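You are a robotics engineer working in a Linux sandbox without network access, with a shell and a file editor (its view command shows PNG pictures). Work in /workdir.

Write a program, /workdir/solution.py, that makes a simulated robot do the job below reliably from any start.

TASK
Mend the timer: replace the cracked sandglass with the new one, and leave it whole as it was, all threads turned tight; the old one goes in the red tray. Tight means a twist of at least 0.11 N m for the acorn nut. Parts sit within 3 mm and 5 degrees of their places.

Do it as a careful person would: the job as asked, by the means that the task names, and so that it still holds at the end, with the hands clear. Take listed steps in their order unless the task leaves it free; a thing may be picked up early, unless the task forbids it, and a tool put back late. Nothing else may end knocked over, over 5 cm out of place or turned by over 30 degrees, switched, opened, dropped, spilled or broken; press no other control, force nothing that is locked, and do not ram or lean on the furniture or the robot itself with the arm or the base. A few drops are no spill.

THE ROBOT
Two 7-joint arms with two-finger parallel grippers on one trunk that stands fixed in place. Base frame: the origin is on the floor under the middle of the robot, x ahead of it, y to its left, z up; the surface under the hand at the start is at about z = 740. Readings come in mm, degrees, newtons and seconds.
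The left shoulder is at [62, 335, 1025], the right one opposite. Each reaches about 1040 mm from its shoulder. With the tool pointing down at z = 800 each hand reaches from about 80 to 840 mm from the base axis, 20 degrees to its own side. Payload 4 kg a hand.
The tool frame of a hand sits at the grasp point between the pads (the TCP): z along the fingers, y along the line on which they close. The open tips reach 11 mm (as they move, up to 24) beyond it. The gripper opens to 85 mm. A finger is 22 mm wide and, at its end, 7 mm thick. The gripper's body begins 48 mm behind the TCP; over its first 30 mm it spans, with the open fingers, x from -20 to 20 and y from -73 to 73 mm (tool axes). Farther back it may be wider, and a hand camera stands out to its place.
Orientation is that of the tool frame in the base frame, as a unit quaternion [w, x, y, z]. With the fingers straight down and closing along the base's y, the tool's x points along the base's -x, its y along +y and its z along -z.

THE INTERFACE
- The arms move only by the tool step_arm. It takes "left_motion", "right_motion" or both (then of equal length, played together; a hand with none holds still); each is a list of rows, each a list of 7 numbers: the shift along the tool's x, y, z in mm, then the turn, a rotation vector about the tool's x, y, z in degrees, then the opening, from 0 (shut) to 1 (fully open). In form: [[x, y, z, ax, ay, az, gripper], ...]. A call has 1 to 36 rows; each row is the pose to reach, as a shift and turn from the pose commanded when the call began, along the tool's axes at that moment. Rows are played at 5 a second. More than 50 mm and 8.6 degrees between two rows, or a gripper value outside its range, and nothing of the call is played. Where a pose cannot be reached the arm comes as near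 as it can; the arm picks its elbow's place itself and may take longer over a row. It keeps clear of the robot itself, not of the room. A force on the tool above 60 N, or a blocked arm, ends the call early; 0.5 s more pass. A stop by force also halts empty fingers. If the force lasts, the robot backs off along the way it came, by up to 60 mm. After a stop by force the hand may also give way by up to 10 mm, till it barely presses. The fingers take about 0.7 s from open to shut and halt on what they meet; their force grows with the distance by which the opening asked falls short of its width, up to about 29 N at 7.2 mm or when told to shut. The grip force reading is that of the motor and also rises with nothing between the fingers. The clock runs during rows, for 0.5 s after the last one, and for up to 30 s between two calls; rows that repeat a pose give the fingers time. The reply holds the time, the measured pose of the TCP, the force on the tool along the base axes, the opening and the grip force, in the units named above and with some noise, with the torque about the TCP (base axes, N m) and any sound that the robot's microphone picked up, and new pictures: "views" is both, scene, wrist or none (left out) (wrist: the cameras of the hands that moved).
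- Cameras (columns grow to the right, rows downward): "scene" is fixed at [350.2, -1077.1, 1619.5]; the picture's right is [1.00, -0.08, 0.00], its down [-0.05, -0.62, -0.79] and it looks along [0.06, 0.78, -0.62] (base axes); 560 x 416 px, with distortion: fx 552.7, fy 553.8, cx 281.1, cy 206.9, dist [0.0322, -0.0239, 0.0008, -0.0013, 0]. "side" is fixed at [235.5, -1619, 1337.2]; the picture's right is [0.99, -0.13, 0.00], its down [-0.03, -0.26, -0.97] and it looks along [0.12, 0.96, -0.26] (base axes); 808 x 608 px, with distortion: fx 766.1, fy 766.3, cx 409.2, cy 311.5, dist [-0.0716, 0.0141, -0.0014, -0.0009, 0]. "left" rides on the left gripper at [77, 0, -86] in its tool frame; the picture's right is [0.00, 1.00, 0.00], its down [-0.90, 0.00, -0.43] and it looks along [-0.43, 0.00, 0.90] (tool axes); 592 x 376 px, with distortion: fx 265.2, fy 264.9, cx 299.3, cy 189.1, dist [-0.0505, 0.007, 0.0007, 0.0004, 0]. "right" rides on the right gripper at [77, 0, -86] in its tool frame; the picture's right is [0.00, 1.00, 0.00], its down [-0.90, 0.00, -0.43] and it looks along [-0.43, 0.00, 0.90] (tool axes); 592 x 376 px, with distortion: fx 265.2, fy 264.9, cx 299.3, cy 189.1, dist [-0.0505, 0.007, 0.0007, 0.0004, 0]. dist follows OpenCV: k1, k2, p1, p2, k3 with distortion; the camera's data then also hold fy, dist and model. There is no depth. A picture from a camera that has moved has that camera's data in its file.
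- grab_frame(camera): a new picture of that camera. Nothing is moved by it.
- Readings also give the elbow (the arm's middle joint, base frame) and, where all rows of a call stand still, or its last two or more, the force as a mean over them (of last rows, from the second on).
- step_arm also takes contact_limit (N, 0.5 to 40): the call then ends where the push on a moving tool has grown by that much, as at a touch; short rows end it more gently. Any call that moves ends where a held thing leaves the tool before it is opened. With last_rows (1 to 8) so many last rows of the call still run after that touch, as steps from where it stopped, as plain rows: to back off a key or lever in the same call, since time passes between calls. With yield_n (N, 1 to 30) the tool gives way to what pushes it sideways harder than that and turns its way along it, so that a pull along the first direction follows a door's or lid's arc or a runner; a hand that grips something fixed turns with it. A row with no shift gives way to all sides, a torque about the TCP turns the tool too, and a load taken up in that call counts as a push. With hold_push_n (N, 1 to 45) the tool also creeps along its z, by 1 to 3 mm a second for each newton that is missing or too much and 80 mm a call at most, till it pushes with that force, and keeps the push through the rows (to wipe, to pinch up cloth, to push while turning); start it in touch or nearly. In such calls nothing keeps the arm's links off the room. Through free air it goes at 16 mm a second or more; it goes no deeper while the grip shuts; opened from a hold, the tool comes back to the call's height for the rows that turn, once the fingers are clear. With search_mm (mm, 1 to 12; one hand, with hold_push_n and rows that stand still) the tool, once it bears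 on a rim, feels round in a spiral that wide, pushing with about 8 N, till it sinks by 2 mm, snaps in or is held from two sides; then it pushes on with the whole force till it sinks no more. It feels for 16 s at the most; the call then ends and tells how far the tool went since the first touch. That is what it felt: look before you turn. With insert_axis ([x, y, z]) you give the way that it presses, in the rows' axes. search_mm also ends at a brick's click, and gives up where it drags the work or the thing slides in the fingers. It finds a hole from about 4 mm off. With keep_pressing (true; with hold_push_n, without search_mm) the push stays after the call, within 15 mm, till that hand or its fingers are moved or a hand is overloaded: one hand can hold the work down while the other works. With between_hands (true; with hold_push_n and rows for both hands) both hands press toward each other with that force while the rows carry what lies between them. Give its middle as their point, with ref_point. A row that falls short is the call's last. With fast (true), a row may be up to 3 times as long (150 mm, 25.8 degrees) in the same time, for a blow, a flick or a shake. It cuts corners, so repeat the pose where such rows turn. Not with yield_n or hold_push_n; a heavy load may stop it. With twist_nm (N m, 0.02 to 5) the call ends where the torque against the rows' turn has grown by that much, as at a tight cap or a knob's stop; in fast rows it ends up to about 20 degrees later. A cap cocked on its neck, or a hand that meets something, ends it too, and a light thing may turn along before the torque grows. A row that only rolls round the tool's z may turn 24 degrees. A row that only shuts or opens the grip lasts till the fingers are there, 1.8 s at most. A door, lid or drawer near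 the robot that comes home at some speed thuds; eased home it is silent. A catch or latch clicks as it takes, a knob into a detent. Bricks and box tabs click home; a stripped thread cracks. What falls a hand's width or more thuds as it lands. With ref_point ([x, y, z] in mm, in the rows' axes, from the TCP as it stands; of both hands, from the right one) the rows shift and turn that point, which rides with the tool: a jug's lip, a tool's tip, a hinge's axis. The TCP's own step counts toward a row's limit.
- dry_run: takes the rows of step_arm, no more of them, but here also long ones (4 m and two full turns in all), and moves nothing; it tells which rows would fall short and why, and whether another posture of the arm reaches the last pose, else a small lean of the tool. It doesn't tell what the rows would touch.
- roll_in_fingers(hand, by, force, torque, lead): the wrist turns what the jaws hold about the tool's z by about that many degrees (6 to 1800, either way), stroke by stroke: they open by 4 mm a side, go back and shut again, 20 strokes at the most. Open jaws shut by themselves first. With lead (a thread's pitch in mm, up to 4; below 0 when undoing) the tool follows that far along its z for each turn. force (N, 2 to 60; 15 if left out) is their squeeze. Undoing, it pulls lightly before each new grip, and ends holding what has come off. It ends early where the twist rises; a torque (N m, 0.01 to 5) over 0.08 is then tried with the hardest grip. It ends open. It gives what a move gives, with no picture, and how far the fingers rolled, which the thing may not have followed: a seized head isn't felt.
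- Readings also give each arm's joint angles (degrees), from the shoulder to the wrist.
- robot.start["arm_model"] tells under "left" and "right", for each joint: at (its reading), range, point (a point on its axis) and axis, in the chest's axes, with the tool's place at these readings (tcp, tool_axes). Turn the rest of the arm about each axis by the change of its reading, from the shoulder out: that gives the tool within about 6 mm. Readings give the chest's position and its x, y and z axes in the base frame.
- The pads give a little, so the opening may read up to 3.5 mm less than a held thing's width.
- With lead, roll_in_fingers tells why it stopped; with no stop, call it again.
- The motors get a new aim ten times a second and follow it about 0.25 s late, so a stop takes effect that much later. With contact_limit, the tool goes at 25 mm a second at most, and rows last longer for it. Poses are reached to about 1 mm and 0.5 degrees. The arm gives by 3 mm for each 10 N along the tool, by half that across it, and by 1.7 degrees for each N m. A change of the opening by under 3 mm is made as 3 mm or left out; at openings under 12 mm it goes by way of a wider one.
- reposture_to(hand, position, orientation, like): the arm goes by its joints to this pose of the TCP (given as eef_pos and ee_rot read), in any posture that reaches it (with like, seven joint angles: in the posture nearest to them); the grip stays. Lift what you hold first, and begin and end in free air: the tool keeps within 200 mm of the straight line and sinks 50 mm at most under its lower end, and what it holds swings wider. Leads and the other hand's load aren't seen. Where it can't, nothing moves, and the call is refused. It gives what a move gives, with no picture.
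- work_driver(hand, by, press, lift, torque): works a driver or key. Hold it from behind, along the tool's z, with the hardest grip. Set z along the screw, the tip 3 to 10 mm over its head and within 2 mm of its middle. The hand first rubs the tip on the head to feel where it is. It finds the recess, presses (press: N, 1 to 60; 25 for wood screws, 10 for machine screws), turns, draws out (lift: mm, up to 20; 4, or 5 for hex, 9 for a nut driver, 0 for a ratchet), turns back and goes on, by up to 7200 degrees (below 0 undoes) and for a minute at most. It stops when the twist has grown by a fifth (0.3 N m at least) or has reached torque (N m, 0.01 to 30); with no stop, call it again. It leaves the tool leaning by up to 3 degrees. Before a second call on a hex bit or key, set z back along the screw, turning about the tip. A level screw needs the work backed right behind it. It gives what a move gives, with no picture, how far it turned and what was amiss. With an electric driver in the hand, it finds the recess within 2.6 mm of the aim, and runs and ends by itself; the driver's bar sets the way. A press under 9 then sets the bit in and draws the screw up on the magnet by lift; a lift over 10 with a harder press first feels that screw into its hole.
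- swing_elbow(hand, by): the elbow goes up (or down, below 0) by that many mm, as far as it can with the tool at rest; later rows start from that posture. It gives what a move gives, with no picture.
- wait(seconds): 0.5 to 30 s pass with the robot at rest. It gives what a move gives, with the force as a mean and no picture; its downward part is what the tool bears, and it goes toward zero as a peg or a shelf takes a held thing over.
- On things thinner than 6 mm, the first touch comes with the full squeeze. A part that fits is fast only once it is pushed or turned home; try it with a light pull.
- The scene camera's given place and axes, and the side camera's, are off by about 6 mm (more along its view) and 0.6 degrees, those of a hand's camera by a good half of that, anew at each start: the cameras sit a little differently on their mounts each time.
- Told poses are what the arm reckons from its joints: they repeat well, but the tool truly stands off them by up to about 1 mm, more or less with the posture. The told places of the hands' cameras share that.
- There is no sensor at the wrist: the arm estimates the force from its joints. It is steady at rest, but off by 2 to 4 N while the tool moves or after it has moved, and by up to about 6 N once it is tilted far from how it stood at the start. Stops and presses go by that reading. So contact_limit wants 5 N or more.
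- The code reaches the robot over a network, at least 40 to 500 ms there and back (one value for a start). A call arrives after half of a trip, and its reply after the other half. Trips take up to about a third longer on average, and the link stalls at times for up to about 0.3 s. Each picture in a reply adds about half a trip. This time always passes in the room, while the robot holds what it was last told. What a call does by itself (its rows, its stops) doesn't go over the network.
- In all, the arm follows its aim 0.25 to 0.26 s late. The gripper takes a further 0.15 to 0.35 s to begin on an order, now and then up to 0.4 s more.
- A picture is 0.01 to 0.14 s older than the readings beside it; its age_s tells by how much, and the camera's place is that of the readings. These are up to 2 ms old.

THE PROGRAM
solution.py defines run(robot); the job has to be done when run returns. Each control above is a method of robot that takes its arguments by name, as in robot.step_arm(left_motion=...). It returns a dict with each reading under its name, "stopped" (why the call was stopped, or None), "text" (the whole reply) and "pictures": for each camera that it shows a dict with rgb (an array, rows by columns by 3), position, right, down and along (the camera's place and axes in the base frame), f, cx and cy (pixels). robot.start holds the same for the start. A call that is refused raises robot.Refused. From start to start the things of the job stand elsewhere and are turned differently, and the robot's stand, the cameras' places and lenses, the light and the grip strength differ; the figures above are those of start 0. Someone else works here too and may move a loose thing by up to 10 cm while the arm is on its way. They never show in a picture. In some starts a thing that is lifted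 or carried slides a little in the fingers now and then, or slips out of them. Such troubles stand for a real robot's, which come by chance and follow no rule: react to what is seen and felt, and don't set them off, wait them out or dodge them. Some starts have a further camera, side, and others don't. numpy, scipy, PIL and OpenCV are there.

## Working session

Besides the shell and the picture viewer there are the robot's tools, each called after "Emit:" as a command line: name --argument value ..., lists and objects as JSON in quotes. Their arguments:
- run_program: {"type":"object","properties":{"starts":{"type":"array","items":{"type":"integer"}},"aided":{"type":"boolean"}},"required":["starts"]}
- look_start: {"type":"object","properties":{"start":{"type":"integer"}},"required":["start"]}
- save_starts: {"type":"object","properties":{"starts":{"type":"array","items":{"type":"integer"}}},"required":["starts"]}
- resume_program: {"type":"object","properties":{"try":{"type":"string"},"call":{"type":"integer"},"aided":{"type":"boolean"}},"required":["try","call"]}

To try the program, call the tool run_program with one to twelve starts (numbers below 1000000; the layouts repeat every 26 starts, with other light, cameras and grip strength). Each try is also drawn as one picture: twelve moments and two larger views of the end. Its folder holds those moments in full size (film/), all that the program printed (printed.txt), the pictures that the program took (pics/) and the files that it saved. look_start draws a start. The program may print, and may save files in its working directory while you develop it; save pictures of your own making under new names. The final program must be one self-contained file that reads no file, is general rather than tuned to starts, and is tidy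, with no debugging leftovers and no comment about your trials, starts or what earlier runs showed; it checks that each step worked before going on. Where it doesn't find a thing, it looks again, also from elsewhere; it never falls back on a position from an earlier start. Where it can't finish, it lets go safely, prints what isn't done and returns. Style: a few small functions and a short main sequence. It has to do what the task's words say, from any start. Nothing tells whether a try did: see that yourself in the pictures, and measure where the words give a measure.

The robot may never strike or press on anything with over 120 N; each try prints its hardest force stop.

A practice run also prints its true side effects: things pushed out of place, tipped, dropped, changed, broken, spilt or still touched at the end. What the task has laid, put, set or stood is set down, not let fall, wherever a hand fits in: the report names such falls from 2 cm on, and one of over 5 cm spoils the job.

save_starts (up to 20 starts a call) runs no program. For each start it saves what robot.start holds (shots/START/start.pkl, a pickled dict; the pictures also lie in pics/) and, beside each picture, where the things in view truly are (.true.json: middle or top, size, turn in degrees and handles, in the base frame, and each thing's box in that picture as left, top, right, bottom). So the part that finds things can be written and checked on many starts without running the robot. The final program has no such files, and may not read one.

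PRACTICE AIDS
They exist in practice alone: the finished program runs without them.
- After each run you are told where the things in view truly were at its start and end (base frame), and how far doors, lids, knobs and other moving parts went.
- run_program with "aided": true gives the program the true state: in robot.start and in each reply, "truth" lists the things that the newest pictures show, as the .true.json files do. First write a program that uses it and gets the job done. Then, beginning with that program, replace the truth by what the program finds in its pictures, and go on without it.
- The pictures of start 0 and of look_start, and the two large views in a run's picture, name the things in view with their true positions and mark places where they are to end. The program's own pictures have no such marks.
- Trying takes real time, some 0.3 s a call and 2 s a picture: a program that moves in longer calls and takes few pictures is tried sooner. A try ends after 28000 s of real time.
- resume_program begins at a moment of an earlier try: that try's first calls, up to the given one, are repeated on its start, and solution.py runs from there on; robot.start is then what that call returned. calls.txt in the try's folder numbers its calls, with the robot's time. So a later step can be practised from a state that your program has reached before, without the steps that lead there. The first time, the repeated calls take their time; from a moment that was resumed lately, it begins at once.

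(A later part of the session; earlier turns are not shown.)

```bash
cd /workdir; sed -n 680,1000p dev/main.py; cat dev/build.sh; cat dev/tail.py; cat dev/plans.py
```

```text
        """Move a thing into the open. If it lies, stand it up, or else lay it so that this can be done next."""
        hand = self.hand
        turns = range(90, 450, 180 if thing.lies() and thing not in self.nuts else 15)
        rooms = {(turn, lean): min(self.room(thing, facing(turn, 360)(thing), lean), 4 if turn % 90 else 15)
                 for lean in (0, SLANT / 2, SLANT) for turn in turns}
        can_stand = thing.lies() and rooms[90, SLANT] > 0
        turn, lean = (90, SLANT) if can_stand else max(rooms, key=rooms.get)
        self.take(thing, facing(turn, 360), lean)
        if not thing.lies():
            return self.park()
        xy = self.free_spot(thing, np.array([515, 450]), behind=(0, 100, 200))
        hand.rise()
        hand.go(lean=0)
        hand.travel(xy, 90 if can_stand else bearing(xy) + np.clip(wrap(turn + 180, 0), 60, 300))
        hand.go(lean=lean - 90 * can_stand)
        return self.put_down(xy)

    def approach(self, thing, yaw, lean=0):
        """Go over a thing, having first stood it in the open if it lies or leaves the hand no room."""
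        for _ in range(5):
            self.visit(thing, yaw, 0)
            if thing.home is not None or (not thing.lies() and self.room(thing, yaw(thing), lean) > 0):
                return
            self.set_up(thing)
        raise Trouble(f'the {thing.name} does not stand free')

    def fetch(self, thing, yaw, lean=0):
        self.approach(thing, yaw, lean)
        if self.take(thing, yaw, lean) > 3.5:
            raise Trouble(f'the {thing.name} stood higher than it seemed')

    def free_spot(self, thing, near, behind=(0,)):
        """A place on bare felt, far from the edge, with room for the thing and for the hand over or behind it."""
        size = distance(thing.corners(), thing.pose).max() if thing.lies() else thing.radius
        felt = colour_map(self.views, 'felt', TABLE)
        room = depth_in(cv2.medianBlur(np.uint8(felt > 0.3), 3)) - size - 25
        for other in self.others(thing):
            keep_off = 125 if other.grasp > 50 or thing.grasp > 50 or thing.lies() else thing.radius + 30
            for y in behind:
                room = np.minimum(room, distance(GRID + [0, y], other.pose) - other.radius - keep_off)
        room[(abs(distance(GRID, SHOULDER) - 480) > 120) | (GRID[..., 0] > 620)] = -1
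        if room.max() <= 0:
            raise Trouble(f'there is no room for the {thing.name}')
        worth = np.minimum(room, 30) + 0.6 * np.minimum(from_table_edge(felt), 230) - 0.3 * distance(GRID, near)
        if self.new in self.others(thing):  # nothing is carried over the new glass if that can be helped
            way = near[:2] + np.linspace(0, 1, 20)[:, None, None, None] * (GRID - near[:2])
            worth -= 100 * (distance(way, self.new.pose).min(0) < 80)
        return GRID.reshape(-1, 2)[np.where(room > 0, worth, -np.inf).argmax()]

    def put_down(self, where, floor=0):
        """Set the load down at a place or pose."""
        hand, thing = self.hand, self.hand.load
        goal = np.r_[where[:2], thing.rest + floor, where[3:]]
        hand.bring(goal, 40)
        hand.look()
        hand.bring(goal, 14, step=10)
        for _ in range(2):
            touched = hand.bring(goal, -9, step=1.5, contact_limit=8 if thing is self.timer else 6)
            if thing.pose[2] < goal[2] + 3 or not touched:
                break
        if thing.pose[2] > goal[2] + 12 and thing not in self.nuts:
            raise Trouble(f'something is under the {thing.name}')
        thing.settle(floor)
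        hand.release()

    def park(self):
        thing = self.hand.load
        xy = self.free_spot(thing, self.timer.pose)
        self.hand.travel(xy, bearing(xy) + 180)
        self.put_down(xy)

    def seat(self, yaw, depth, tolerance, twist=0):
        """Lower the load by depth into its seat, a nut with a twist onto its thread. The fingers stay shut."""
        hand, timer, thing = self.hand, self.timer, self.hand.load
        point, hides_timer = thing.seat + [0, 0, THREAD * bool(twist)], thing not in self.nuts
        for nudge in (0, 0), (1, 0), (-1, 0), (0, 1), (0, -1):
            self.visit(timer, yaw, aside=120 * hides_timer)
            hand.travel(place(timer.pose, point), yaw(timer))
            for above in depth + 14, depth + 4, depth + 3:
                goal = timer.pose_at(point) + np.r_[1.2 * hand.turn.apply([*nudge, 0]), 0, 0, 0]
                hand.bring(goal, above, step=20)
                if above > depth + 3:
                    self.spot(timer, firm=hides_timer)
            hand.bring(goal, -3, step=1, contact_limit=6)
            hand.roll(twist, lead=2.5)
            hand.look()
            if thing.pose[2] < place(timer.pose, point)[2] + tolerance:
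                hand.load, thing.home = None, point - [0, 0, twist / 360]
                return
            hand.roll(-1.1 * twist, lead=1)
            hand.draw_out(depth + 6)
        raise Trouble(f'the {thing.name} does not go into its place')


# The steps

def calibrate_camera(bench):
    """Find the timer, and learn how the camera sits: roughly from afar, then from four close views."""
    hand, timer, views = bench.hand, bench.timer, []
    View.mount, View.doubt = np.zeros(6), np.array([4, 4, 4, 0.5, 0.5, 0.5])
    hand.straighten()
    bench.seek(timer)
    fit(bench.views, timer.shape(), timer.pose, timer.slack(timer.pose), calibrate=True)
    bench.visit(timer, wrist_at(45))
    middle, way = timer.pose[:2], bearing(timer.pose)
    timer.pose[2] = TABLE
    for wrist, inward, sideways in (45, 20, 0), (135, 20, 50), (225, 40, 0), (315, 20, -50):
        hand.travel(middle - inward * unit(way) + sideways * unit(way + 90), way + wrist)
        views.append(hand.look())
        timer.pose, _ = fit(views, timer.shape(), timer.pose, [5, 5, 0, 0, 0, 5], (16, 12, 8, 5, 3, 3), True)
    View.doubt = np.zeros(6)
    if min(fit([view], timer.shape(), timer.pose, np.zeros(6), (3,))[1] for view in views) < GOOD:
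        raise Trouble('the views of the timer do not agree')
    bench.origin = timer.pose


def find_parts(bench):
    for thing in bench.tray, bench.new:
        if not bench.search(thing, bench.views):
            bench.seek(thing)


def stand_new_glass(bench):
    if bench.new.lies():
        bench.approach(bench.new, facing(90))


def carry_timer(bench, where):
    bench.fetch(bench.timer, facing(30, 60))
    bench.put_down(where)


def draw_timer_near(bench):
    if distance(bench.timer.pose, SHOULDER) > REACH + 8:
        carry_timer(bench, within_reach(bench.timer.pose))


def return_timer(bench):
    """Put it back if it was drawn near, or has crept under the wrist's strokes."""
    bench.visit(bench.timer, wrist_at(180))
    if distance(bench.timer.pose, bench.origin) > 15 or abs(wrap(bench.timer.pose[5] - bench.origin[5])) > 14:
        carry_timer(bench, bench.origin)


def reach_nut(bench, nut, wrist):
    """Bring the open fingers round a nut on its stud, and measure how high it sits."""
    hand = bench.hand
    hand.asked = 40
    bench.visit(nut, wrist_at(wrist), 0)
    hand.go(nut.pose, nut.grasp_point()[2] + 22)
    if not bench.gauge(nut, bench.spot(nut)):
        hand.lost, nut.home = nut, None
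        raise Trouble('the nut is not on its stud')
    if distance(nut.pose, hand.pos) > 8:
        raise Trouble('the hand does not get to the nut')
    hand.asked = 33
    hand.go(nut.pose, nut.grasp_point()[2], step=8)


def centre_on(bench, nut):
    """The light timer is dragged along unless the wrist turns about the nut's own axis."""
    bench.spot(nut)
    if distance(nut.pose, bench.hand.pos) > 6:
        raise Trouble('the nut is not between the fingers')
    for _ in range(2):
        if np.linalg.norm(nut.grasp_point() - bench.hand.pos) > 0.5:
            bench.hand.go(nut.pose, nut.grasp_point()[2], lean=0)


def stroke(hand, nut, angle):
    hand.grip(nut.width)
    hand.roll(angle, lead=1)
    nut.home = nut.home - [0, 0, angle / 360]


def wind_back(hand, angle):
    hand.jaws(33)
    hand.roll(-angle)


def turn_off(bench, nut):
    """Turn a nut till it is free of its thread, and lift it off."""
    hand = bench.hand
    reach_nut(bench, nut, 180 - STROKE / 2)
    strokes = int(np.ceil((THREAD + 0.1 - nut.rise()) * 360 / STROKE))
    if nut.rise() > THREAD - 1.5:  # a nut that has dropped back onto its stud jams unless it is first turned in
        wind_back(hand, STROKE / 2)
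        stroke(hand, nut, STROKE / 2)
        hand.jaws(33)
        strokes = 1
    for left in reversed(range(strokes)):
        centre_on(bench, nut)
        stroke(hand, nut, -STROKE)
        if left:
            wind_back(hand, -STROKE)
    nut.pose = np.r_[hand.pos - [0, 0, nut.grasp], 0, 0, 0]
    hand.hold(nut)
    hand.draw_out(8)


def unscrew(bench, nut):
    if nut.home is None:
        bench.fetch(nut, toward(bench.timer))
    else:
        turn_off(bench, nut)
    bench.park()


def remove_plate(bench):
    bench.fetch(bench.plate, facing(30))
    bench.park()


def discard_old_glass(bench):
    """The hand leans outward, so that it also reaches a far tray."""
    bench.fetch(bench.old, facing(90), lean=-25)
    bench.visit(bench.tray, wrist_at(180), -25)
    bench.put_down(bench.tray.pose, floor=4)
    bench.spot(bench.tray)
    if distance(bench.old.pose, bench.tray.pose) > 35:
        raise Trouble('the old sandglass is not in the tray')


def insert_new_glass(bench):
    bench.fetch(bench.new, facing(90))
    bench.seat(facing(90), depth=6, tolerance=2.5)
    bench.hand.release()


def replace_plate(bench):
    bench.fetch(bench.plate, facing(30))
    bench.seat(facing(bench.hand.yaw - bench.plate.pose[5]), depth=18, tolerance=2)
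    bench.hand.release()


def tighten(bench, nut):
    hand = bench.hand
    centre_on(bench, nut)
    stopped = hand.read(hand.robot.roll_in_fingers(hand='left', by=1080, force=30, torque=TORQUE, lead=1))
    hand.release()
    nut.home = nut.seat
    if 'torque asked' not in (stopped or ''):
        raise Trouble('the nut has not come tight')
    if not bench.gauge(nut, bench.spot(nut)) or nut.rise() > 2.5:
        raise Trouble('the nut is not down on the plate')
    nut.home = nut.seat


def screw_on(bench, nut):
    hand = bench.hand
    if nut.home is None:
        bench.fetch(nut, toward(bench.timer))
        bench.seat(lambda timer: bearing(place(timer.pose, nut.seat)) + 305, depth=2, tolerance=0.7, twist=270)
        wind_back(hand, STROKE)
    else:
        reach_nut(bench, nut, 180 + STROKE / 2)
        nut.home = nut.home - [0, 0, 1]  # quick strokes must end short of the plate
    while nut.rise() > STROKE / 360 + 0.3:
        centre_on(bench, nut)
        stroke(hand, nut, STROKE)
        wind_back(hand, STROKE)
    tighten(bench, nut)


def let_go(bench):
    """Set down what the hand carries, get the hand clear, and see where a thing that got lost has landed."""
    hand = bench.hand
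    if hand.load is bench.timer:
        bench.put_down(bench.timer.pose)
    if not hand.load:
        hand.release()
    hand.straighten()
    if hand.load:
        bench.survey()
        bench.park()
    if hand.lost:
        bench.trace(hand.lost)
        hand.lost = None


def attempt(bench, step, *arguments):
    """Do a step, letting go and starting over after a trouble. Tells whether it worked."""
    for troubles in range(8):
        try:
            if troubles:
                let_go(bench)
            step(bench, *arguments)
            return True
        except (Trouble, bench.hand.robot.Refused) as trouble:
            print(f'{step.__name__}: {trouble}')
    return False


def run(robot):
    View.gain = white_balance(robot.start['pictures']['left']['rgb'])
    bench = Bench(robot)
    park_right_hand(robot)
    steps = [(calibrate_camera,), (find_parts,), (stand_new_glass,), (draw_timer_near,),
             *((unscrew, nut) for nut in bench.nuts), (remove_plate,), (discard_old_glass,), (insert_new_glass,),
             (replace_plate,), *((screw_on, nut) for nut in bench.nuts), (return_timer,)]
    while steps and attempt(bench, *steps[0]):
        steps.pop(0)
    attempt(bench, let_go)
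    left = dict.fromkeys(step.__name__.replace('_', ' ') for step, *_ in steps)
    print('Not done: ' + ', '.join(left) if left else 'The timer is mended.')
#!/bin/bash
cd /workdir; cat dev/main.py dev/tail.py dev/plans.py > solution.py; echo "_UNTIL = '$1'" >> solution.py; python3 -c "import ast;ast.parse(open('solution.py').read())"


# ---- practice wrapper
import pickle, time, traceback, builtins
np.set_printoptions(precision=1, suppress=True, linewidth=250)
_log, _T0, _S = open('log.txt', 'w'), time.time(), dict(n=0, clock=0, truth=[], step='', inject=[], skip=())
def _say(*a): builtins.print(f'{_S["clock"]:.0f}', *a, file=_log, flush=True)
def print(*a): _say('!!', *a); builtins.print(*a)
_NAMES = {'timer': ('sand timer frame', 83), 'acorn nut': ('acorn nut', .5), 'top plate': ('timer top plate', 16.5), 'old sandglass': ('cracked sandglass', 39), 'new sandglass': ('new sandglass', 39), 'tray': ('red tray', 15)}
def _err(thing):
    name, dz = _NAMES[thing.name]; c = place(thing.pose, [0, 0, dz]); ts = [t for t in _S['truth'] if t['name'] == name and 'centre' in t]
    if not ts: return ''
    t = min(ts, key=lambda t: np.linalg.norm(c - t['centre']))
    return f"err {c - t['centre']} tilt {t['tilt']}" + (f" dyaw {wrap(thing.pose[5] - t['yaw'], -60, 120):.1f}" if thing.period == 120 else '')
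class _Robot:
    def __init__(s, r): s._r, s.start, s.Refused = r, r.start, r.Refused
    def __getattr__(s, k):
        def call(**kw):
            r = getattr(s._r, k)(**kw); _S['clock'] = r.get('clock', _S['clock']); _S['truth'] = r.get('truth', _S['truth']); _S['reply'] = r; _S['j3'] = r['left_joint angles'][2] if 'left_joint angles' in r else _S.get('j3')
            if 'sound' in r['text'].lower() or 'heard' in r['text'].lower(): _say('   SOUND', [l for l in r['text'].split(chr(10)) if 'sound' in l.lower() or 'heard' in l.lower()])
            if k != 'grab_frame' and r.get('stopped'): _say('   stop', r['left_eef_pos'], r['left_force'], r['stopped'][:110], r.get('fingers rolled', ''))
            return r
        return call
_fit = fit
def fit(views, parts, pose, slack, *a, **k):
    r = _fit(views, parts, pose, slack, *a, **k)
    if not _S.get('finding'): _S['match'] = r[1]
    if a[1:] == (True,): _say('mount', (View.mount * [1, 1, 1, 10, 10, 10]), f'{r[1]:.2f}')
    if list(slack) == [0, 0, 3, 0, 0, 0]: _say(f'   zfit {r[0][2] - pose[2]:.2f} m {r[1]:.2f}')
    return r
_locate = locate
def locate(*a, **k):
    r = _locate(*a, **k)
    if not _S.get('finding'): _S['match'] = r[1]
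    return r
_look = Hand.look
def _l(s, *a):
    v = _look(s, *a); _S['n'] += 1
    pickle.dump(dict(pic=v.picture, p=s.pos, R=s.turn.as_matrix(), opening=s.width, truth=_S['truth'], mount=View.mount, load=s.load and (s.load.name, s.load.pose), homes=[t.home for t in (_S['b'].plate, _S['b'].old, _S['b'].new, *_S['b'].nuts)]), open(f'{_S["n"]:03d}_{_S["step"]}.pkl', 'wb'))
    if s.load: _say(f' #{_S["n"]} held', s.load.name, s.load_offset, s.load.pose[2:5], f'm {_S["match"]:.2f}', _err(s.load))
    return v
Hand.look = _l
_spot = Bench.spot
def _s(b, thing, firm=False):
    try: v = _spot(b, thing, firm)
    except Missing: _say(f' #{_S["n"]} MISSING', thing.name, f'm {_S["match"]:.2f}', _err(thing) if thing.home is None else ''); raise
    if thing.home is None: _say(f' #{_S["n"]} spot', thing.name, thing.pose[[0, 1, 2, 5]], f'm {_S["match"]:.2f}', _err(thing), 'hand', b.hand.pos, f'{b.hand.yaw - bearing(b.hand.pos):.0f} {b.hand.lean:.0f}', 'j3', _S.get('j3'))
    return v
Bench.spot = _s
_find = find
def find(views, thing, least=GOOD, floor=0, area=None):
    t0 = time.process_time(); _S['finding'] = True; ok = _find(views, thing, least, floor, area); _S['finding'] = False
    _S['finding'] = True; m = _locate(views, thing, thing.pose, np.zeros(6))[1] if ok else 0; _S['finding'] = False
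    _say(' find', thing.name, len(views), floor, f'>{least:.2f} {time.process_time() - t0:.1f}s', ok, *([thing.pose, f'm {m:.2f}', _err(thing)] if ok else [])); return ok
_room = Bench.room
def _ro(b, thing, yaw, lean):
    r = _room(b, thing, yaw, lean)
    if lean != SLANT or thing.lies(): _say('  room', thing.name, f'{yaw - bearing(thing.pose):.0f} {lean} -> {r:.0f}')
    return r
Bench.room = _ro
_take = Bench.take
def _ta(b, thing, yaw, lean): _say(' take', thing.name, f'wrist {yaw(thing) - bearing(thing.pose):.0f} lean {lean} lies {thing.lies()}'); return _take(b, thing, yaw, lean)
Bench.take = _ta
_play = Hand.play
def _p(s, rows, **limits):
    for inj in _S['inject']:
        if s.load and inj['step'] == _S['step'] and inj['what'] in s.load.name and s.asked < 5:
            path = s.pos + s.turn.apply(np.array(rows, float)[:, :3]); d = distance(path, _S['b'].timer.pose); up = np.diff(np.r_[s.pos[2], path[:, 2]])
            hit = [k for k in range(len(rows)) if eval(inj['when'], dict(z=path[k, 2], d=d[k], up=up[k], k=k, lean=s.lean))]
            if hit:
                _S['inject'].remove(inj); k = hit[0]; _say('INJECT', inj, path[k]); w = min(s.width + 9, 85) / 85
                if 'at' in inj: s.travel(np.array(inj['at'][:2]), bearing(np.array(inj['at'])) + 180); s.go(z=inj['at'][2]); rows, k = [[0] * 6], 0
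                part = [[*map(float, r), 0 if j < k else w] for j, r in enumerate(rows[:k + 3])]
                s.read(s.robot.step_arm(left_motion=part + [part[-1]] * 4)); s.read(s.robot.wait(seconds=1.5))
                s.lost, s.load = s.load, None; s.asked = s.width
                _say('   landed', [(t['name'], t['centre'], t['tilt']) for t in _S['truth'] if 'centre' in t and _NAMES[s.lost.name][0] == t['name']])
                raise Trouble('injected slip')
    return _play(s, rows, **limits)
Hand.play = _p
_go = Hand.go
def _g(s, xy=None, z=None, yaw=None, lean=None, **k):
    r = _go(s, xy, z, yaw, lean, **k)
    if not r and ((xy is not None and distance(s.pos, np.array(xy)) > 4) or (z is not None and abs(z - s.pos[2]) > 6) or (yaw is not None and abs(yaw - s.yaw) > 3)):
        _say('   SHORT', None if xy is None else np.array(xy[:2]), z, yaw, lean, 'at', s.pos, f'{s.yaw:.0f} {s.lean:.0f}', _S['reply']['left_joint angles'])
    return r
Hand.go = _g
_attempt = attempt
class _Stop(Exception): pass
def attempt(bench, step, *a):
    if step.__name__ == _UNTIL: raise _Stop
    if step.__name__ in _S['skip'] or (a and bench.nuts.index(a[0]) in _S['skip']): return True
    _S['b'], _S['step'] = bench, step.__name__; _say('==', step.__name__, round(time.time() - _T0)); return _attempt(bench, step, *a)
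_run = run
def run(robot):
    import os, re; key = int(re.search(r'start(\d+)', os.getcwd())[1])
    if key in _PLANS: _S.update(_PLANS[key]); _say(_PLANS[key])
    try: _run(_Robot(robot))
    except _Stop: pass
    except Exception: _say(traceback.format_exc()); builtins.print('CRASH', traceback.format_exc()[-300:])

_LATE = ('remove_plate', 'discard_old_glass', 'insert_new_glass', 'replace_plate')
_PLANS = {
    0: dict(inject=[dict(step='unscrew', what='nut', when='z>940 and d<60')], skip=(1, 2) + _LATE),
    1: dict(inject=[dict(step='unscrew', what='nut', when='62<d<100')], skip=(1, 2) + _LATE),
    2: dict(inject=[dict(step='screw_on', what='nut', when='d<36 and z>940')], skip=(1, 2) + _LATE),
    3: dict(inject=[dict(step='screw_on', what='nut', when='z>900', at=[505, 330, 785])], skip=(1, 2) + _LATE),
    8: dict(inject=[dict(step='screw_on', what='nut', when='z>900', at=[505, -90, 790])], skip=(1, 2) + _LATE),
    10: dict(inject=[dict(step='unscrew', what='nut', when='d<45')], skip=(0, ) + _LATE),
    7: dict(inject=[dict(step='insert_new_glass', what='glass', when='z>885')], skip=()),
}
```

```bash
cd /workdir; cut -c1-220 runs/018_start1/log.txt | sed -n 18,120p
```

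```text
51  #11 spot timer [536.4  78.9 739.6  -0.6] m 0.69 err [ 0.4 -0.1 -0.4] tilt 0 dyaw 0.4 hand [536.5 128.3 922.4] 36 -0 j3 -25.0
65  #12 spot timer [536.1  79.3 740.    0. ] m 0.73 err [ 1.1  0.3 -0. ] tilt 0 dyaw 0.0 hand [536.6 129.1 923.8] 36 0 j3 -75.4
79  #13 spot timer [536.   79.6 740.    0.4] m 0.67 err [ 0.  -0.4 -0. ] tilt 0 dyaw 0.4 hand [536.2 130.2 924.3] 36 0 j3 -75.7
94  #14 spot timer [536.3  80.1 739.9   0.4] m 0.73 err [ 0.3  0.1 -0.1] tilt 0 dyaw 0.4 hand [536.2 129.1 925.8] 36 0 j3 -76.0
106  #15 spot timer [536.   80.4 739.8   0.8] m 0.74 err [ 1.   0.4 -0.2] tilt 0 dyaw -0.2 hand [535.7 131.1 926.3] 36 0 j3 -72.6
120  #16 spot timer [535.7  80.9 740.1   1.4] m 0.71 err [ 0.7 -0.1  0.1] tilt 0 dyaw 0.4 hand [536.2 131.6 927.1] 36 0 j3 -73.0
134  #17 spot timer [535.7  81.2 740.1   1.6] m 0.69 err [0.7 0.2 0.1] tilt 0 dyaw 0.6 hand [534.3 131.4 928.1] 36 0 j3 -73.4
146  #18 spot timer [535.4  81.1 739.8   1.8] m 0.72 err [ 0.4  0.1 -0.2] tilt 0 dyaw -0.2 hand [534.6 131.4 929. ] 36 0 j3 -78.5
156 INJECT {'step': 'unscrew', 'what': 'nut', 'when': '62<d<100'} [502.3  22.3 965.2]
160    SOUND ['heard: thud']
162    landed [('acorn nut', [579.0, 57.0, 909.0], 0), ('acorn nut', [510.0, 8.0, 751.0], 90), ('acorn nut', [492.0, 55.0, 909.0], 0)]
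162 !! unscrew: injected slip
170    zfit -2.13 m 0.14
170    zfit -0.05 m 0.13
170    zfit -0.24 m 0.24
170  find acorn nut 1 158 >0.30 0.9s False
174  find acorn nut 1 0 >0.55 0.2s True [515.2  10.9 750.5  90.    0.  153.5] m 0.81 err [ 5.5  3.4 -0.5] tilt 90
174  #20 spot acorn nut [515.2  10.9 750.5 153.5] m 0.00 err [ 5.5  3.4 -0.5] tilt 90 hand [496.4   2.4 964.1] 101 0 j3 -20.5
176  find acorn nut 1 0 >0.58 0.3s True [513.7  10.2 750.5  90.    0.  161.7] m 0.73 err [ 3.8  2.7 -0.5] tilt 90
176  #21 spot acorn nut [513.7  10.2 750.5 161.7] m 0.48 err [ 3.8  2.7 -0.5] tilt 90 hand [516.   11.3 965.2] 109 0 j3 -18.0
176   room acorn nut 287 0 -> -35
176   room acorn nut 302 0 -> -35
176   room acorn nut 317 0 -> -35
176   room acorn nut 332 0 -> -35
176   room acorn nut 347 0 -> -35
176   room acorn nut 2 0 -> -35
176   room acorn nut 17 0 -> -35
176   room acorn nut 32 0 -> -35
176   room acorn nut 47 0 -> -35
176   room acorn nut 62 0 -> -35
176   room acorn nut 77 0 -> -35
176   room acorn nut 92 0 -> -35
176   room acorn nut 107 0 -> -35
176   room acorn nut 122 0 -> -35
176   room acorn nut 137 0 -> -35
176   room acorn nut 152 0 -> -35
176   room acorn nut 167 0 -> -35
176   room acorn nut 182 0 -> -35
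176   room acorn nut 197 0 -> -35
176   room acorn nut 212 0 -> -35
176   room acorn nut 227 0 -> -35
176   room acorn nut 242 0 -> -35
176   room acorn nut 257 0 -> -35
176   room acorn nut 272 0 -> -35
176   room acorn nut 287 15.0 -> -45
176   room acorn nut 302 15.0 -> -40
176   room acorn nut 317 15.0 -> -47
176   room acorn nut 332 15.0 -> -50
176   room acorn nut 347 15.0 -> -44
176   room acorn nut 2 15.0 -> -36
176   room acorn nut 17 15.0 -> -28
176   room acorn nut 32 15.0 -> -25
176   room acorn nut 47 15.0 -> -24
176   room acorn nut 62 15.0 -> -16
176   room acorn nut 77 15.0 -> -9
176   room acorn nut 92 15.0 -> -4
176   room acorn nut 107 15.0 -> -0
176   room acorn nut 122 15.0 -> -3
176   room acorn nut 137 15.0 -> -9
176   room acorn nut 152 15.0 -> -15
176   room acorn nut 167 15.0 -> -24
176   room acorn nut 182 15.0 -> -19
176   room acorn nut 197 15.0 -> -27
176   room acorn nut 212 15.0 -> -35
176   room acorn nut 227 15.0 -> -44
176   room acorn nut 242 15.0 -> -38
176   room acorn nut 257 15.0 -> -34
176   room acorn nut 272 15.0 -> -38
176   room acorn nut 287 30.0 -> -42
176   room acorn nut 302 30.0 -> -41
176   room acorn nut 317 30.0 -> -43
176   room acorn nut 332 30.0 -> -40
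176   room acorn nut 347 30.0 -> -39
176   room acorn nut 2 30.0 -> -25
176   room acorn nut 17 30.0 -> -25
176   room acorn nut 32 30.0 -> -23
176   room acorn nut 47 30.0 -> -12
176   room acorn nut 62 30.0 -> -12
176   room acorn nut 77 30.0 -> -6
176   room acorn nut 92 30.0 -> -1
176   room acorn nut 107 30.0 -> 4
176   room acorn nut 122 30.0 -> 0
176   room acorn nut 137 30.0 -> -5
176   room acorn nut 152 30.0 -> -18
176   room acorn nut 167 30.0 -> -29
176   room acorn nut 182 30.0 -> -32
176   room acorn nut 197 30.0 -> -27
176   room acorn nut 212 30.0 -> -22
176   room acorn nut 227 30.0 -> -37
176   room acorn nut 242 30.0 -> -38
176   room acorn nut 257 30.0 -> -45
176   room acorn nut 272 30.0 -> -38
176  take acorn nut wrist 107 lean 30.0 lies True
185  find acorn nut 1 0 >0.55 0.2s True [511.6   8.2 750.5  90.    0.  256.6] m 0.84 err [ 1.1  0.3 -0.5] tilt 90
185  #22 spot acorn nut [511.6   8.2 750.5 256.6] m 0.39 err [ 1.1  0.3 -0.5] tilt 90 hand [510.2  -0.5 817.8] 108 30 j3 -6.8
185 !! unscrew: the acorn nut has moved
197  #23 spot acorn nut [512.4   8.  750.5 256.6] m 0.58 err [ 2.   0.2 -0.5] tilt 90 hand [511.9   8.4 965.2] 107 -0 j3 -17.3
197   room acorn nut 22 0 -> -32
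197   room acorn nut 37 0 -> -32
197   room acorn nut 52 0 -> -32
197   room acorn nut 67 0 -> -32
197   room acorn nut 82 0 -> -32
197   room acorn nut 97 0 -> -32
```

```bash
cd /workdir; cut -c1-200 runs/018_start30/log.txt | sed -n 8,75p; cat dev/vt.py dev/t_off.py
```

```text
38 == find_parts 27
38  find tray 3 0 >0.30 0.2s True [ 438.3 -208.5  740.     0.     0.    73.2] m 0.86 err [1.3 1.5 0. ] tilt 0
38  find new sandglass 3 0 >0.30 2.2s True [366.9 323.8 766.4  90.    0.  259.2] m 0.70 err [-0.5  3.2  1.4] tilt 90
38 == stand_new_glass 30
44  #9 spot new sandglass [366.3 323.3 766.4 260.8] m 0.61 err [-1.2  1.5  1.4] tilt 90 hand [289.8 337.9 966.1] 227 -0 j3 39.6
44   room new sandglass 352 0 -> -8
44   room new sandglass 172 0 -> 33
44   room new sandglass 352 15.0 -> -8
44   room new sandglass 172 15.0 -> 33
44   room new sandglass 352 30.0 -> -59
44   room new sandglass 172 30.0 -> -24
44  take new sandglass wrist 172 lean 0 lies True
52  find new sandglass 1 0 >0.55 1.3s False
52  #10 MISSING new sandglass m 0.22 err [-1.2  1.5  1.4] tilt 90
52 !! stand_new_glass: the new sandglass is not where it was
65  #11 spot new sandglass [366.1 322.9 766.3 260.7] m 0.59 err [-1.4  1.2  1.3] tilt 90 hand [289.3 335.7 966. ] 230 0 j3 15.8
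65   room new sandglass 352 0 -> -8
65   room new sandglass 172 0 -> 33
65   room new sandglass 352 15.0 -> -8
65   room new sandglass 172 15.0 -> 33
65   room new sandglass 352 30.0 -> -59
65   room new sandglass 172 30.0 -> -24
65  take new sandglass wrist 172 lean 0 lies True
73  find new sandglass 1 0 >0.55 1.2s False
73  #12 MISSING new sandglass m 0.22 err [-1.4  1.2  1.3] tilt 90
73 !! stand_new_glass: the new sandglass is not where it was
85  #13 spot new sandglass [366.1 323.3 766.3 260.8] m 0.66 err [-1.4  1.6  1.3] tilt 90 hand [290.  335.8 964.8] 229 0 j3 15.4
85   room new sandglass 352 0 -> -8
85   room new sandglass 172 0 -> 33
85   room new sandglass 352 15.0 -> -8
85   room new sandglass 172 15.0 -> 33
85   room new sandglass 352 30.0 -> -59
85   room new sandglass 172 30.0 -> -24
85  take new sandglass wrist 172 lean 0 lies True
94  find new sandglass 1 0 >0.55 1.2s False
94  #14 MISSING new sandglass m 0.25 err [-1.4  1.6  1.3] tilt 90
94 !! stand_new_glass: the new sandglass is not where it was
106  #15 spot new sandglass [366.3 322.8 766.2 260.7] m 0.59 err [-1.2  1.1  1.2] tilt 90 hand [287.5 336.1 966.1] 229 0 j3 16.0
106   room new sandglass 352 0 -> -8
106   room new sandglass 172 0 -> 33
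106   room new sandglass 352 15.0 -> -8
106   room new sandglass 172 15.0 -> 33
106   room new sandglass 352 30.0 -> -59
106   room new sandglass 172 30.0 -> -24
106  take new sandglass wrist 172 lean 0 lies True
114  find new sandglass 1 0 >0.55 1.2s False
114  #16 MISSING new sandglass m 0.19 err [-1.2  1.1  1.2] tilt 90
114 !! stand_new_glass: the new sandglass is not where it was
126  #17 spot new sandglass [366.2 322.9 766.1 260.8] m 0.59 err [-1.3  1.2  1.1] tilt 90 hand [288.3 335.3 964.3] 230 -0 j3 15.3
126   room new sandglass 352 0 -> -8
126   room new sandglass 172 0 -> 33
126   room new sandglass 352 15.0 -> -8
126   room new sandglass 172 15.0 -> 33
126   room new sandglass 352 30.0 -> -59
126   room new sandglass 172 30.0 -> -24
126  take new sandglass wrist 172 lean 0 lies True
135  find new sandglass 1 0 >0.55 1.2s False
135  #18 MISSING new sandglass m 0.18 err [-1.3  1.2  1.1] tilt 90
135 !! stand_new_glass: the new sandglass is not where it was
147  #19 spot new sandglass [366.7 322.6 766.1 260.9] m 0.59 err [-0.8  0.8  1.1] tilt 90 hand [287.4 335.7 964.9] 229 -0 j3 16.2
147   room new sandglass 352 0 -> -8
147   room new sandglass 172 0 -> 33
147   room new sandglass 352 15.0 -> -8
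147   room new sandglass 172 15.0 -> 33
147   room new sandglass 352 30.0 -> -59
147   room new sandglass 172 30.0 -> -24
147  take new sandglass wrist 172 lean 0 lies True
155  find new sandglass 1 0 >0.55 1.2s False
import sys, glob, pickle, time, json, numpy as np, cv2
sys.path.insert(0, '/workdir/dev')
import main as V
from scipy.spatial.transform import Rotation as Rot
np.set_printoptions(precision=2, suppress=True, linewidth=200)
def ld(f): return pickle.load(open(f, 'rb'))
def view(f):
    d = ld(f); v = V.View(d['pic'], d['p'], Rot.from_matrix(d['R']), float(d.get('opening', 85))); v.truth = d.get('truth', []); v.f = f; v.tcp = d['p']; v.axes = d['R']; v.d = d; return v
def tr(v, name, near=None):
    c = [t for t in (v.truth if hasattr(v, 'truth') else v) if t['name'] == name and 'centre' in t]
    if not c: return None
    t = c[0] if near is None else min(c, key=lambda t: np.linalg.norm(np.array(t['centre'][:2]) - near[:2]))
    return np.array([*t['centre'], t['tilt'], 0, t['yaw']], float)
def frame(v):
    t = tr(v, 'sand timer frame')
    if t is None: return None
    t[2] = 740; t[3] = 0; return t
def draw(v, parts, pose, sc=2, span=3, box=None):
    im = np.clip(255 * (v.rgb[..., ::-1] / 255) ** 0.75, 0, 255).astype(np.uint8)
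    im = cv2.resize(im, None, fx=sc, fy=sc, interpolation=cv2.INTER_CUBIC)
    cs, _ = cv2.findContours(cv2.resize(v.hidden, None, fx=sc, fy=sc), cv2.RETR_LIST, cv2.CHAIN_APPROX_SIMPLE); cv2.drawContours(im, cs, -1, (255, 0, 255))
    if pose is not None:
        P, uv, n, part = V.outline(v, parts, pose, V.View.mount)
        if len(uv):
            e, w = V.nearest_edges(v, uv, n, part, span)
            for p, q, s in zip(uv, e, w):
                a = tuple(int(c) for c in (p + .5) * sc); b = tuple(int(c) for c in (q + .5) * sc)
                cv2.line(im, a, b, (0, 0, 255)); cv2.circle(im, a, 1 if sc > 1 else 0, (255, 255, 0) if np.linalg.norm(p - q) < 1.2 and s > .5 else (0, 0, 255), -1)
    if box is not None: x, y, w, h = [int(k * sc) for k in box]; im = im[y:y + h, x:x + w]
    return im
def show(ims, cols):
    ims = list(ims)
    while len(ims) % cols: ims.append(ims[0] * 0)
    cv2.imwrite('/tmp/m.png', np.vstack([np.hstack(ims[i:i + cols]) for i in range(0, len(ims), cols)]))
def gain(run):
    V.View.gain = V.white_balance(cv2.imread(run + '/pics/000_left.png')[..., ::-1]); V.View.mount = np.zeros(6)
def calib(run, verbose=False):
    gain(run)
    fs = sorted(glob.glob(run + '/*_cal.pkl')) or sorted(glob.glob(run + '/c[0-3].pkl'))
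    if not fs: return None, None
    vs = [view(f) for f in fs]; F = frame(vs[0])
    pose, q = V.fit(vs, bench().timer.shape(), F, [5, 5, 0, 0, 0, 5], (16, 12, 8, 5, 3, 3), True)
    if verbose: print(run, 'mount', V.View.mount, 'err', pose - F, 'q %.2f' % q)
    return vs, pose
def bench():
    class H: load = None
    keep = V.Hand; V.Hand = lambda r: H(); b = V.Bench(None); V.Hand = keep; return b
def loadrun(run, pat):
    gain(run); vs = [view(f) for f in sorted(glob.glob(run + '/' + pat))]
    return vs
import sys; sys.path.insert(0,'/workdir/dev')
from vt import *
def setup(run):
    V.View.gain=V.white_balance(ld(glob.glob(f'{run}/001_*')[0])['pic']['rgb']); V.View.mount=ld(sorted(glob.glob(run+'/*.pkl'))[-1])['mount']
def vn(run,n): return view(glob.glob(f'{run}/{n:03d}_*')[0])
def m(vs,t): return V.fit(vs,t.shape(),t.pose,np.zeros(6),(3,))[1]
if __name__=='__main__':
  for run in sorted(glob.glob('/workdir/runs/011_*')+glob.glob('/workdir/runs/012_*')):
    setup(run); mount=V.View.mount; V.View.mount=np.zeros(6)
    vs=[vn(run,n) for n in (1,2,3)]; b=bench(); T=sum((v.truth for v in vs),[]); t0=time.time()
    ok=b.search(b.timer,vs); F=tr(T,'sand timer frame'); print(run[-11:],'timer',ok and ((b.timer.pose-F)[:2],round(m(vs,b.timer),2)),end=' ')
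    b.timer.pose=np.r_[F[:2],740,0,0,F[5]]; V.View.mount=mount
    ok=b.search(b.tray,vs); print('tray',ok and ((b.tray.pose-tr(T,'red tray'))[:2],round(m(vs,b.tray),2)),end=' ')
    ok=b.search(b.new,vs); G=tr(T,'new sandglass'); print('new',ok and (V.place(b.new.pose,[0,0,39])-G[:3],b.new.pose[3]-G[3],round(m(vs,b.new),2)),'%.1fs'%(time.time()-t0))
```

```bash
cd /workdir; grep -v '  room' runs/018_start1/log.txt | cut -c1-200 | sed -n 26,100p; echo; grep -v '  room' runs/018_start24/log.txt | cut -c1-200 | grep -n -A45 'slipped' | head -120
```

```text
156 INJECT {'step': 'unscrew', 'what': 'nut', 'when': '62<d<100'} [502.3  22.3 965.2]
160    SOUND ['heard: thud']
162    landed [('acorn nut', [579.0, 57.0, 909.0], 0), ('acorn nut', [510.0, 8.0, 751.0], 90), ('acorn nut', [492.0, 55.0, 909.0], 0)]
162 !! unscrew: injected slip
170    zfit -2.13 m 0.14
170    zfit -0.05 m 0.13
170    zfit -0.24 m 0.24
170  find acorn nut 1 158 >0.30 0.9s False
174  find acorn nut 1 0 >0.55 0.2s True [515.2  10.9 750.5  90.    0.  153.5] m 0.81 err [ 5.5  3.4 -0.5] tilt 90
174  #20 spot acorn nut [515.2  10.9 750.5 153.5] m 0.00 err [ 5.5  3.4 -0.5] tilt 90 hand [496.4   2.4 964.1] 101 0 j3 -20.5
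176  find acorn nut 1 0 >0.58 0.3s True [513.7  10.2 750.5  90.    0.  161.7] m 0.73 err [ 3.8  2.7 -0.5] tilt 90
176  #21 spot acorn nut [513.7  10.2 750.5 161.7] m 0.48 err [ 3.8  2.7 -0.5] tilt 90 hand [516.   11.3 965.2] 109 0 j3 -18.0
176  take acorn nut wrist 107 lean 30.0 lies True
185  find acorn nut 1 0 >0.55 0.2s True [511.6   8.2 750.5  90.    0.  256.6] m 0.84 err [ 1.1  0.3 -0.5] tilt 90
185  #22 spot acorn nut [511.6   8.2 750.5 256.6] m 0.39 err [ 1.1  0.3 -0.5] tilt 90 hand [510.2  -0.5 817.8] 108 30 j3 -6.8
185 !! unscrew: the acorn nut has moved
197  #23 spot acorn nut [512.4   8.  750.5 256.6] m 0.58 err [ 2.   0.2 -0.5] tilt 90 hand [511.9   8.4 965.2] 107 -0 j3 -17.3
197  take acorn nut wrist 112 lean 30.0 lies True
205  #24 spot acorn nut [511.6   7.3 750.5 255.6] m 0.59 err [ 1.1 -0.6 -0.5] tilt 90 hand [509.6  -3.6 817.7] 113 30 j3 -5.3
210  #25 held acorn nut [-2.  -0.8 21. ] [750.5  90.    0. ] m 0.76 err [1.3 0.4 0.5] tilt 90
226    zfit -0.62 m 0.95
226  #26 held acorn nut [-1.7 -0.8 21.6] [790.   89.9   0.1] m 0.95 err [ 0.8 -0.1  0. ] tilt 90
231    stop [584.1, 444.8, 767.9] [-0.5, -0.3, 1.5] stopped in row 14 (left hand): the force on the tool changed by as much as was asked; the commanded pose now l 
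241  #27 spot acorn nut [589.1 456.5 750.5 254.4] m 0.57 err [ 0.6 -0.3 -0.5] tilt 90 hand [588.6 456.1 965.1] 249 -0 j3 30.0
241  take acorn nut wrist 151 lean 0 lies True
251  #28 spot acorn nut [588.7 457.5 750.5 254. ] m 0.83 err [ 0.3  0.6 -0.5] tilt 90 hand [588.5 456.8 840.3] 151 0 j3 4.9
257  #29 held acorn nut [-0.1  0.2 15.1] [750.5  90.    0. ] m 0.95 err [0.3 0.3 0.5] tilt 90
269    zfit -0.58 m 0.95
269  #30 held acorn nut [-0.1  0.2 15.7] [789.2  89.5   0.1] m 0.95 err [-0.3  0.4 -0.8] tilt 89
274    stop [588.5, 456.2, 765.7] [-1.0, -0.4, 1.7] stopped in row 14 (left hand): the force on the tool changed by as much as was asked; the commanded pose now l 
283  find acorn nut 1 0 >0.58 0.7s False
283  #31 spot acorn nut [589.9 455.8 750.5 193.4] m 0.48 err [-1.2 -0.7 -0.5] tilt 90 hand [588.3 455.8 965.2] 248 -0 j3 29.6
283  take acorn nut wrist 270 lean 30.0 lies True
292  find acorn nut 1 0 >0.56 0.8s True [591.9 450.2 750.5   0.    0.  193.4] m 0.58 err [ 0.9 -6.8  0. ] tilt 90
292  #32 spot acorn nut [591.9 450.2 750.5 193.4] m 0.46 err [ 0.9 -6.8  0. ] tilt 90 hand [586.9 468.  818.3] 269 30 j3 19.5
292 !! unscrew: the acorn nut has moved
307  find acorn nut 1 0 >0.63 0.7s False
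307  #33 spot acorn nut [592.  451.5 750.5 193.4] m 0.53 err [ 1.  -5.5  0. ] tilt 90 hand [593.3 450.1 964.5] 249 0 j3 27.8
307  take acorn nut wrist 248 lean 0 lies False
316  find acorn nut 1 0 >0.55 0.8s True [591.4 456.6 750.5  90.    0.  198.1] m 0.68 err [ 0.3  0.1 -0.5] tilt 90
316  #34 spot acorn nut [591.4 456.6 750.5 198.1] m 0.35 err [ 0.3  0.1 -0.5] tilt 90 hand [591.3 451.8 815.7] 248 0 j3 24.1
316 !! unscrew: the acorn nut has moved
330  find acorn nut 1 0 >0.61 0.6s False
330  #35 spot acorn nut [592.3 456.7 750.5 197. ] m 0.51 err [ 1.2  0.2 -0.5] tilt 90 hand [591.6 457.3 963.9] 248 0 j3 27.6
330  take acorn nut wrist 274 lean 30.0 lies True
339  find acorn nut 1 0 >0.59 0.8s True [592.2 450.3 750.5   0.    0.  199.5] m 0.62 err [ 1.2 -6.7  0. ] tilt 90
339  #36 spot acorn nut [592.2 450.3 750.5 199.5] m 0.49 err [ 1.2 -6.7  0. ] tilt 90 hand [589.3 466.8 818.1] 272 30 j3 18.4
339 !! unscrew: the acorn nut has moved
354  find acorn nut 1 0 >0.61 0.7s False
354  #37 spot acorn nut [592.6 451.1 750.5 199.5] m 0.51 err [ 1.6 -5.9  0. ] tilt 90 hand [592.8 451.  965.7] 248 0 j3 26.9
354  take acorn nut wrist 248 lean 0 lies False
363  find acorn nut 1 0 >0.55 0.8s True [591.5 456.5 750.5  90.    0.  196. ] m 0.63 err [ 0.3  0.  -0.5] tilt 90
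363  #38 spot acorn nut [591.5 456.5 750.5 196. ] m 0.35 err [ 0.3  0.  -0.5] tilt 90 hand [592.4 450.2 814.9] 249 -0 j3 23.4
363 !! unscrew: the acorn nut has moved
377  find acorn nut 1 0 >0.55 0.7s True [592.7 451.3 750.5   0.    0.  195.6] m 0.53 err [ 1.7 -5.7  0. ] tilt 90
377  #39 spot acorn nut [592.7 451.3 750.5 195.6] m 0.35 err [ 1.7 -5.7  0. ] tilt 90 hand [591.5 456.9 966.2] 248 0 j3 26.9
377  take acorn nut wrist 248 lean 0 lies False
386  find acorn nut 1 0 >0.55 0.8s True [591.4 456.5 750.5  90.    0.  196.6] m 0.59 err [ 0.3  0.  -0.5] tilt 90
386  #40 spot acorn nut [591.4 456.5 750.5 196.6] m 0.35 err [ 0.3  0.  -0.5] tilt 90 hand [593.  451.8 815.3] 249 -0 j3 23.5
386 !! unscrew: the acorn nut has moved
400  #41 spot acorn nut [592.1 456.4 750.5 196.1] m 0.57 err [ 1.  -0.1 -0.5] tilt 90 hand [591.8 456.3 965.9] 248 0 j3 27.3
400  take acorn nut wrist 273 lean 30.0 lies True
409  find acorn nut 1 0 >0.58 0.8s False
409  #42 spot acorn nut [590.9 456.9 750.5 195.2] m 0.48 err [-0.2  0.4 -0.5] tilt 90 hand [589.1 468.2 817.5] 271 30 j3 18.1
415  #43 held acorn nut [-1.9 -0.4 21.1] [750.5  90.    0. ] m 0.88 err [-0.4  0.3  0.5] tilt 90
432    zfit 0.75 m 0.89
432  #44 held acorn nut [-1.3 -0.4 20.7] [789.8  -0.1   0.2] m 0.89 err [0.9 0.5 0.3] tilt 1
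437    stop [588.0, 473.4, 762.0] [-1.7, -0.9, 0.5] stopped in row 14 (left hand): the force on the tool changed by as much as was asked; the commanded pose now l 
447  find acorn nut 1 0 >0.62 0.6s False
447  #45 spot acorn nut [587.9 455.  750.5  -0. ] m 0.52 err [-0.1 -0.   0. ] tilt 0 hand [587.7 456.1 965. ] 249 -0 j3 49.1
447  take acorn nut wrist 249 lean 0 lies False
456  #46 spot acorn nut [588.  455.4 750.5  -0. ] m 0.64 err [-0.   0.4  0. ] tilt 0 hand [588.4 455.5 815.1] 249 0 j3 43.3
461  #47 held acorn nut [-0.5 -0.  15.1] [750.5   0.    0. ] m 0.95 err [0.2 0.5 0. ] tilt 0
475    zfit -0.36 m 0.95
475  #48 held acorn nut [-0.5 -0.  15.5] [789.9   0.2  -0.3] m 0.95 err [ 0.4  0.5 -0.6] tilt 0

138:891 !! screw_on: the acorn nut slipped out of the fingers
139-904  find acorn nut 1 0 >0.55 0.2s True [605.4 246.1 750.5  90.    0.  113.7] m 0.79 err [-2.2  0.3  0.5] tilt 120
140-904  #86 spot acorn nut [605.4 246.1 750.5 113.7] m 0.00 err [-2.2  0.3  0.5] tilt 120 hand [507.5 235.  965. ] 300 0 j3 29.0
141-907  find acorn nut 1 0 >0.65 0.8s False
142-907  #87 spot acorn nut [605.5 246.7 750.5 111.9] m 0.55 err [-2.1  0.9  0.5] tilt 120 hand [605.7 246.1 965.4] 300 -0 j3 28.6
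143-907  take acorn nut wrist 211 lean 15.0 lies True
144-919  find acorn nut 1 0 >0.55 0.9s False
145-919  #88 MISSING acorn nut m 0.30 err [-2.1  0.9  0.5] tilt 120
146-919 !! screw_on: the acorn nut is not where it was
147-934  #89 spot acorn nut [605.8 246.7 750.5 109.7] m 0.57 err [-1.8  0.9  0.5] tilt 120 hand [605.4 247.3 966. ] 300 -0 j3 30.1
148-934  take acorn nut wrist 208 lean 15.0 lies True
149-945  find acorn nut 1 0 >0.59 0.9s False
150-945  #90 spot acorn nut [606.9 247.  750.5 104.7] m 0.49 err [-0.6  1.1  0.5] tilt 120 hand [611.  248.4 816.2] 208 15 j3 6.8
151-953  #91 held acorn nut [-4.3  0.2 17.6] [750.5  90.    0. ] m 0.59 err [-0.  -0.   0.5] tilt 117
152-968    zfit -0.13 m 0.59
153-968  #92 held acorn nut [-4.3  0.2 17.7] [790.2  90.3   0.3] m 0.59 err [-0.4  0.3  0.2] tilt 117
154-973    stop [585.6, 500.3, 766.4] [0.5, 0.0, 0.2] stopped in row 13 (left hand): the force on the tool changed by as much as was asked; the commanded pose now l 
155-980  find acorn nut 1 0 >0.55 0.1s True [588.  490.4 750.5   0.    0.  197.5] m 0.81 err [ 0.  -2.6  1. ] tilt 118
156-980  #93 spot acorn nut [588.  490.4 750.5 197.5] m 0.41 err [ 0.  -2.6  1. ] tilt 118 hand [588.8 492.  965.1] 263 -0 j3 29.6
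157-980  take acorn nut wrist 263 lean 0 lies False
158-988  find acorn nut 1 0 >0.55 0.8s False
159-988  #94 spot acorn nut [588.3 489.  750.5 197.5] m 0.35 err [ 0.3 -4.   1. ] tilt 118 hand [587.7 490.5 815.6] 264 0 j3 26.0
160-996  #95 held acorn nut [ 1.  -0.4 14.4] [750.5   0.    0. ] m 0.56 err [-0.  -3.8  1. ] tilt 118
161-1006    zfit 2.66 m 0.37
162-1006  #96 held acorn nut [ 1.  -0.4 11.7] [952.1  -0.1  -0.3] m 0.37 err [ 0.9 -3.9  3.6] tilt 118
163-1006  #96 spot timer [654.7 123.2 739.7  10.4] m 0.60 err [-0.3 -0.8 -0.3] tilt 0 dyaw -0.6 hand [655.5 123.2 963.8] 301 -0 j3 28.7
164-1010    zfit 4.75 m 0.43
165-1010  #97 held acorn nut [ 1.  -0.4  7. ] [935.2   0.   -0.3] m 0.43 err [ 0.2 -4.5  8.7] tilt 118
166-1010  find timer 1 0 >0.61 1.0s False
167-1010  #97 spot timer [654.9 122.9 739.8  10.3] m 0.51 err [-0.1 -1.1 -0.2] tilt 0 dyaw -0.7 hand [616.8  89.6 942.2] 305 0 j3 28.8
168-1013    zfit 0.88 m 0.38
169-1013  #98 held acorn nut [ 1.  -0.4  6.1] [924.2   0.1  -0.2] m 0.38 err [ 1.  -4.   8.7] tilt 118
170-1013  find timer 1 0 >0.57 1.0s False
171-1013  #98 spot timer [655.  123.1 739.9  10.5] m 0.47 err [-0.   0.1 -0.1] tilt 0 dyaw -0.5 hand [617.6  90.2 930.3] 305 0 j3 28.6
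172-1018    stop [618.0, 89.5, 929.8] [-0.9, -0.5, -0.8] stopped in row 7 (left hand): the force on the tool changed by as much as was asked; the commanded pose now li 
173-1023    zfit -0.57 m 0.26
174-1023  #99 held acorn nut [ 1.  -0.4  6.1] [923.7  -0.3  -0.2] m 0.26 err [4.7 0.2 8.2] tilt 118
175-1034    zfit -1.91 m 0.43
176-1034  #100 held acorn nut [ 0.9 -0.4  8. ] [956.8  -0.4   0.2] m 0.43 err [ 0.3 -5.3  7.3] tilt 118
177-1034  #100 spot timer [654.6 123.4 739.9  10.5] m 0.76 err [-0.4  0.4 -0.1] tilt 0 dyaw -0.5 hand [654.9 121.8 964.8] 301 -0 j3 59.4
178-1038    zfit 1.74 m 0.40
179-1038  #101 held acorn nut [ 1.  -0.4  6.3] [931.5  -0.2  -0.4] m 0.40 err [ 0.1 -4.2  8. ] tilt 118
180-1038  find timer 1 0 >0.64 1.0s False
181-1038  #101 spot timer [654.9 123.1 739.8  10.4] m 0.54 err [-0.1  0.1 -0.2] tilt 0 dyaw -0.6 hand [616.7  90.9 937.8] 305 -0 j3 60.8
182-1040    zfit -0.23 m 0.40
183-1040  #102 held acorn nut [ 0.9 -0.4  6.5] [922.8  -0.2   0.3] m 0.40 err [ 0.5 -4.3  8.3] tilt 118
```

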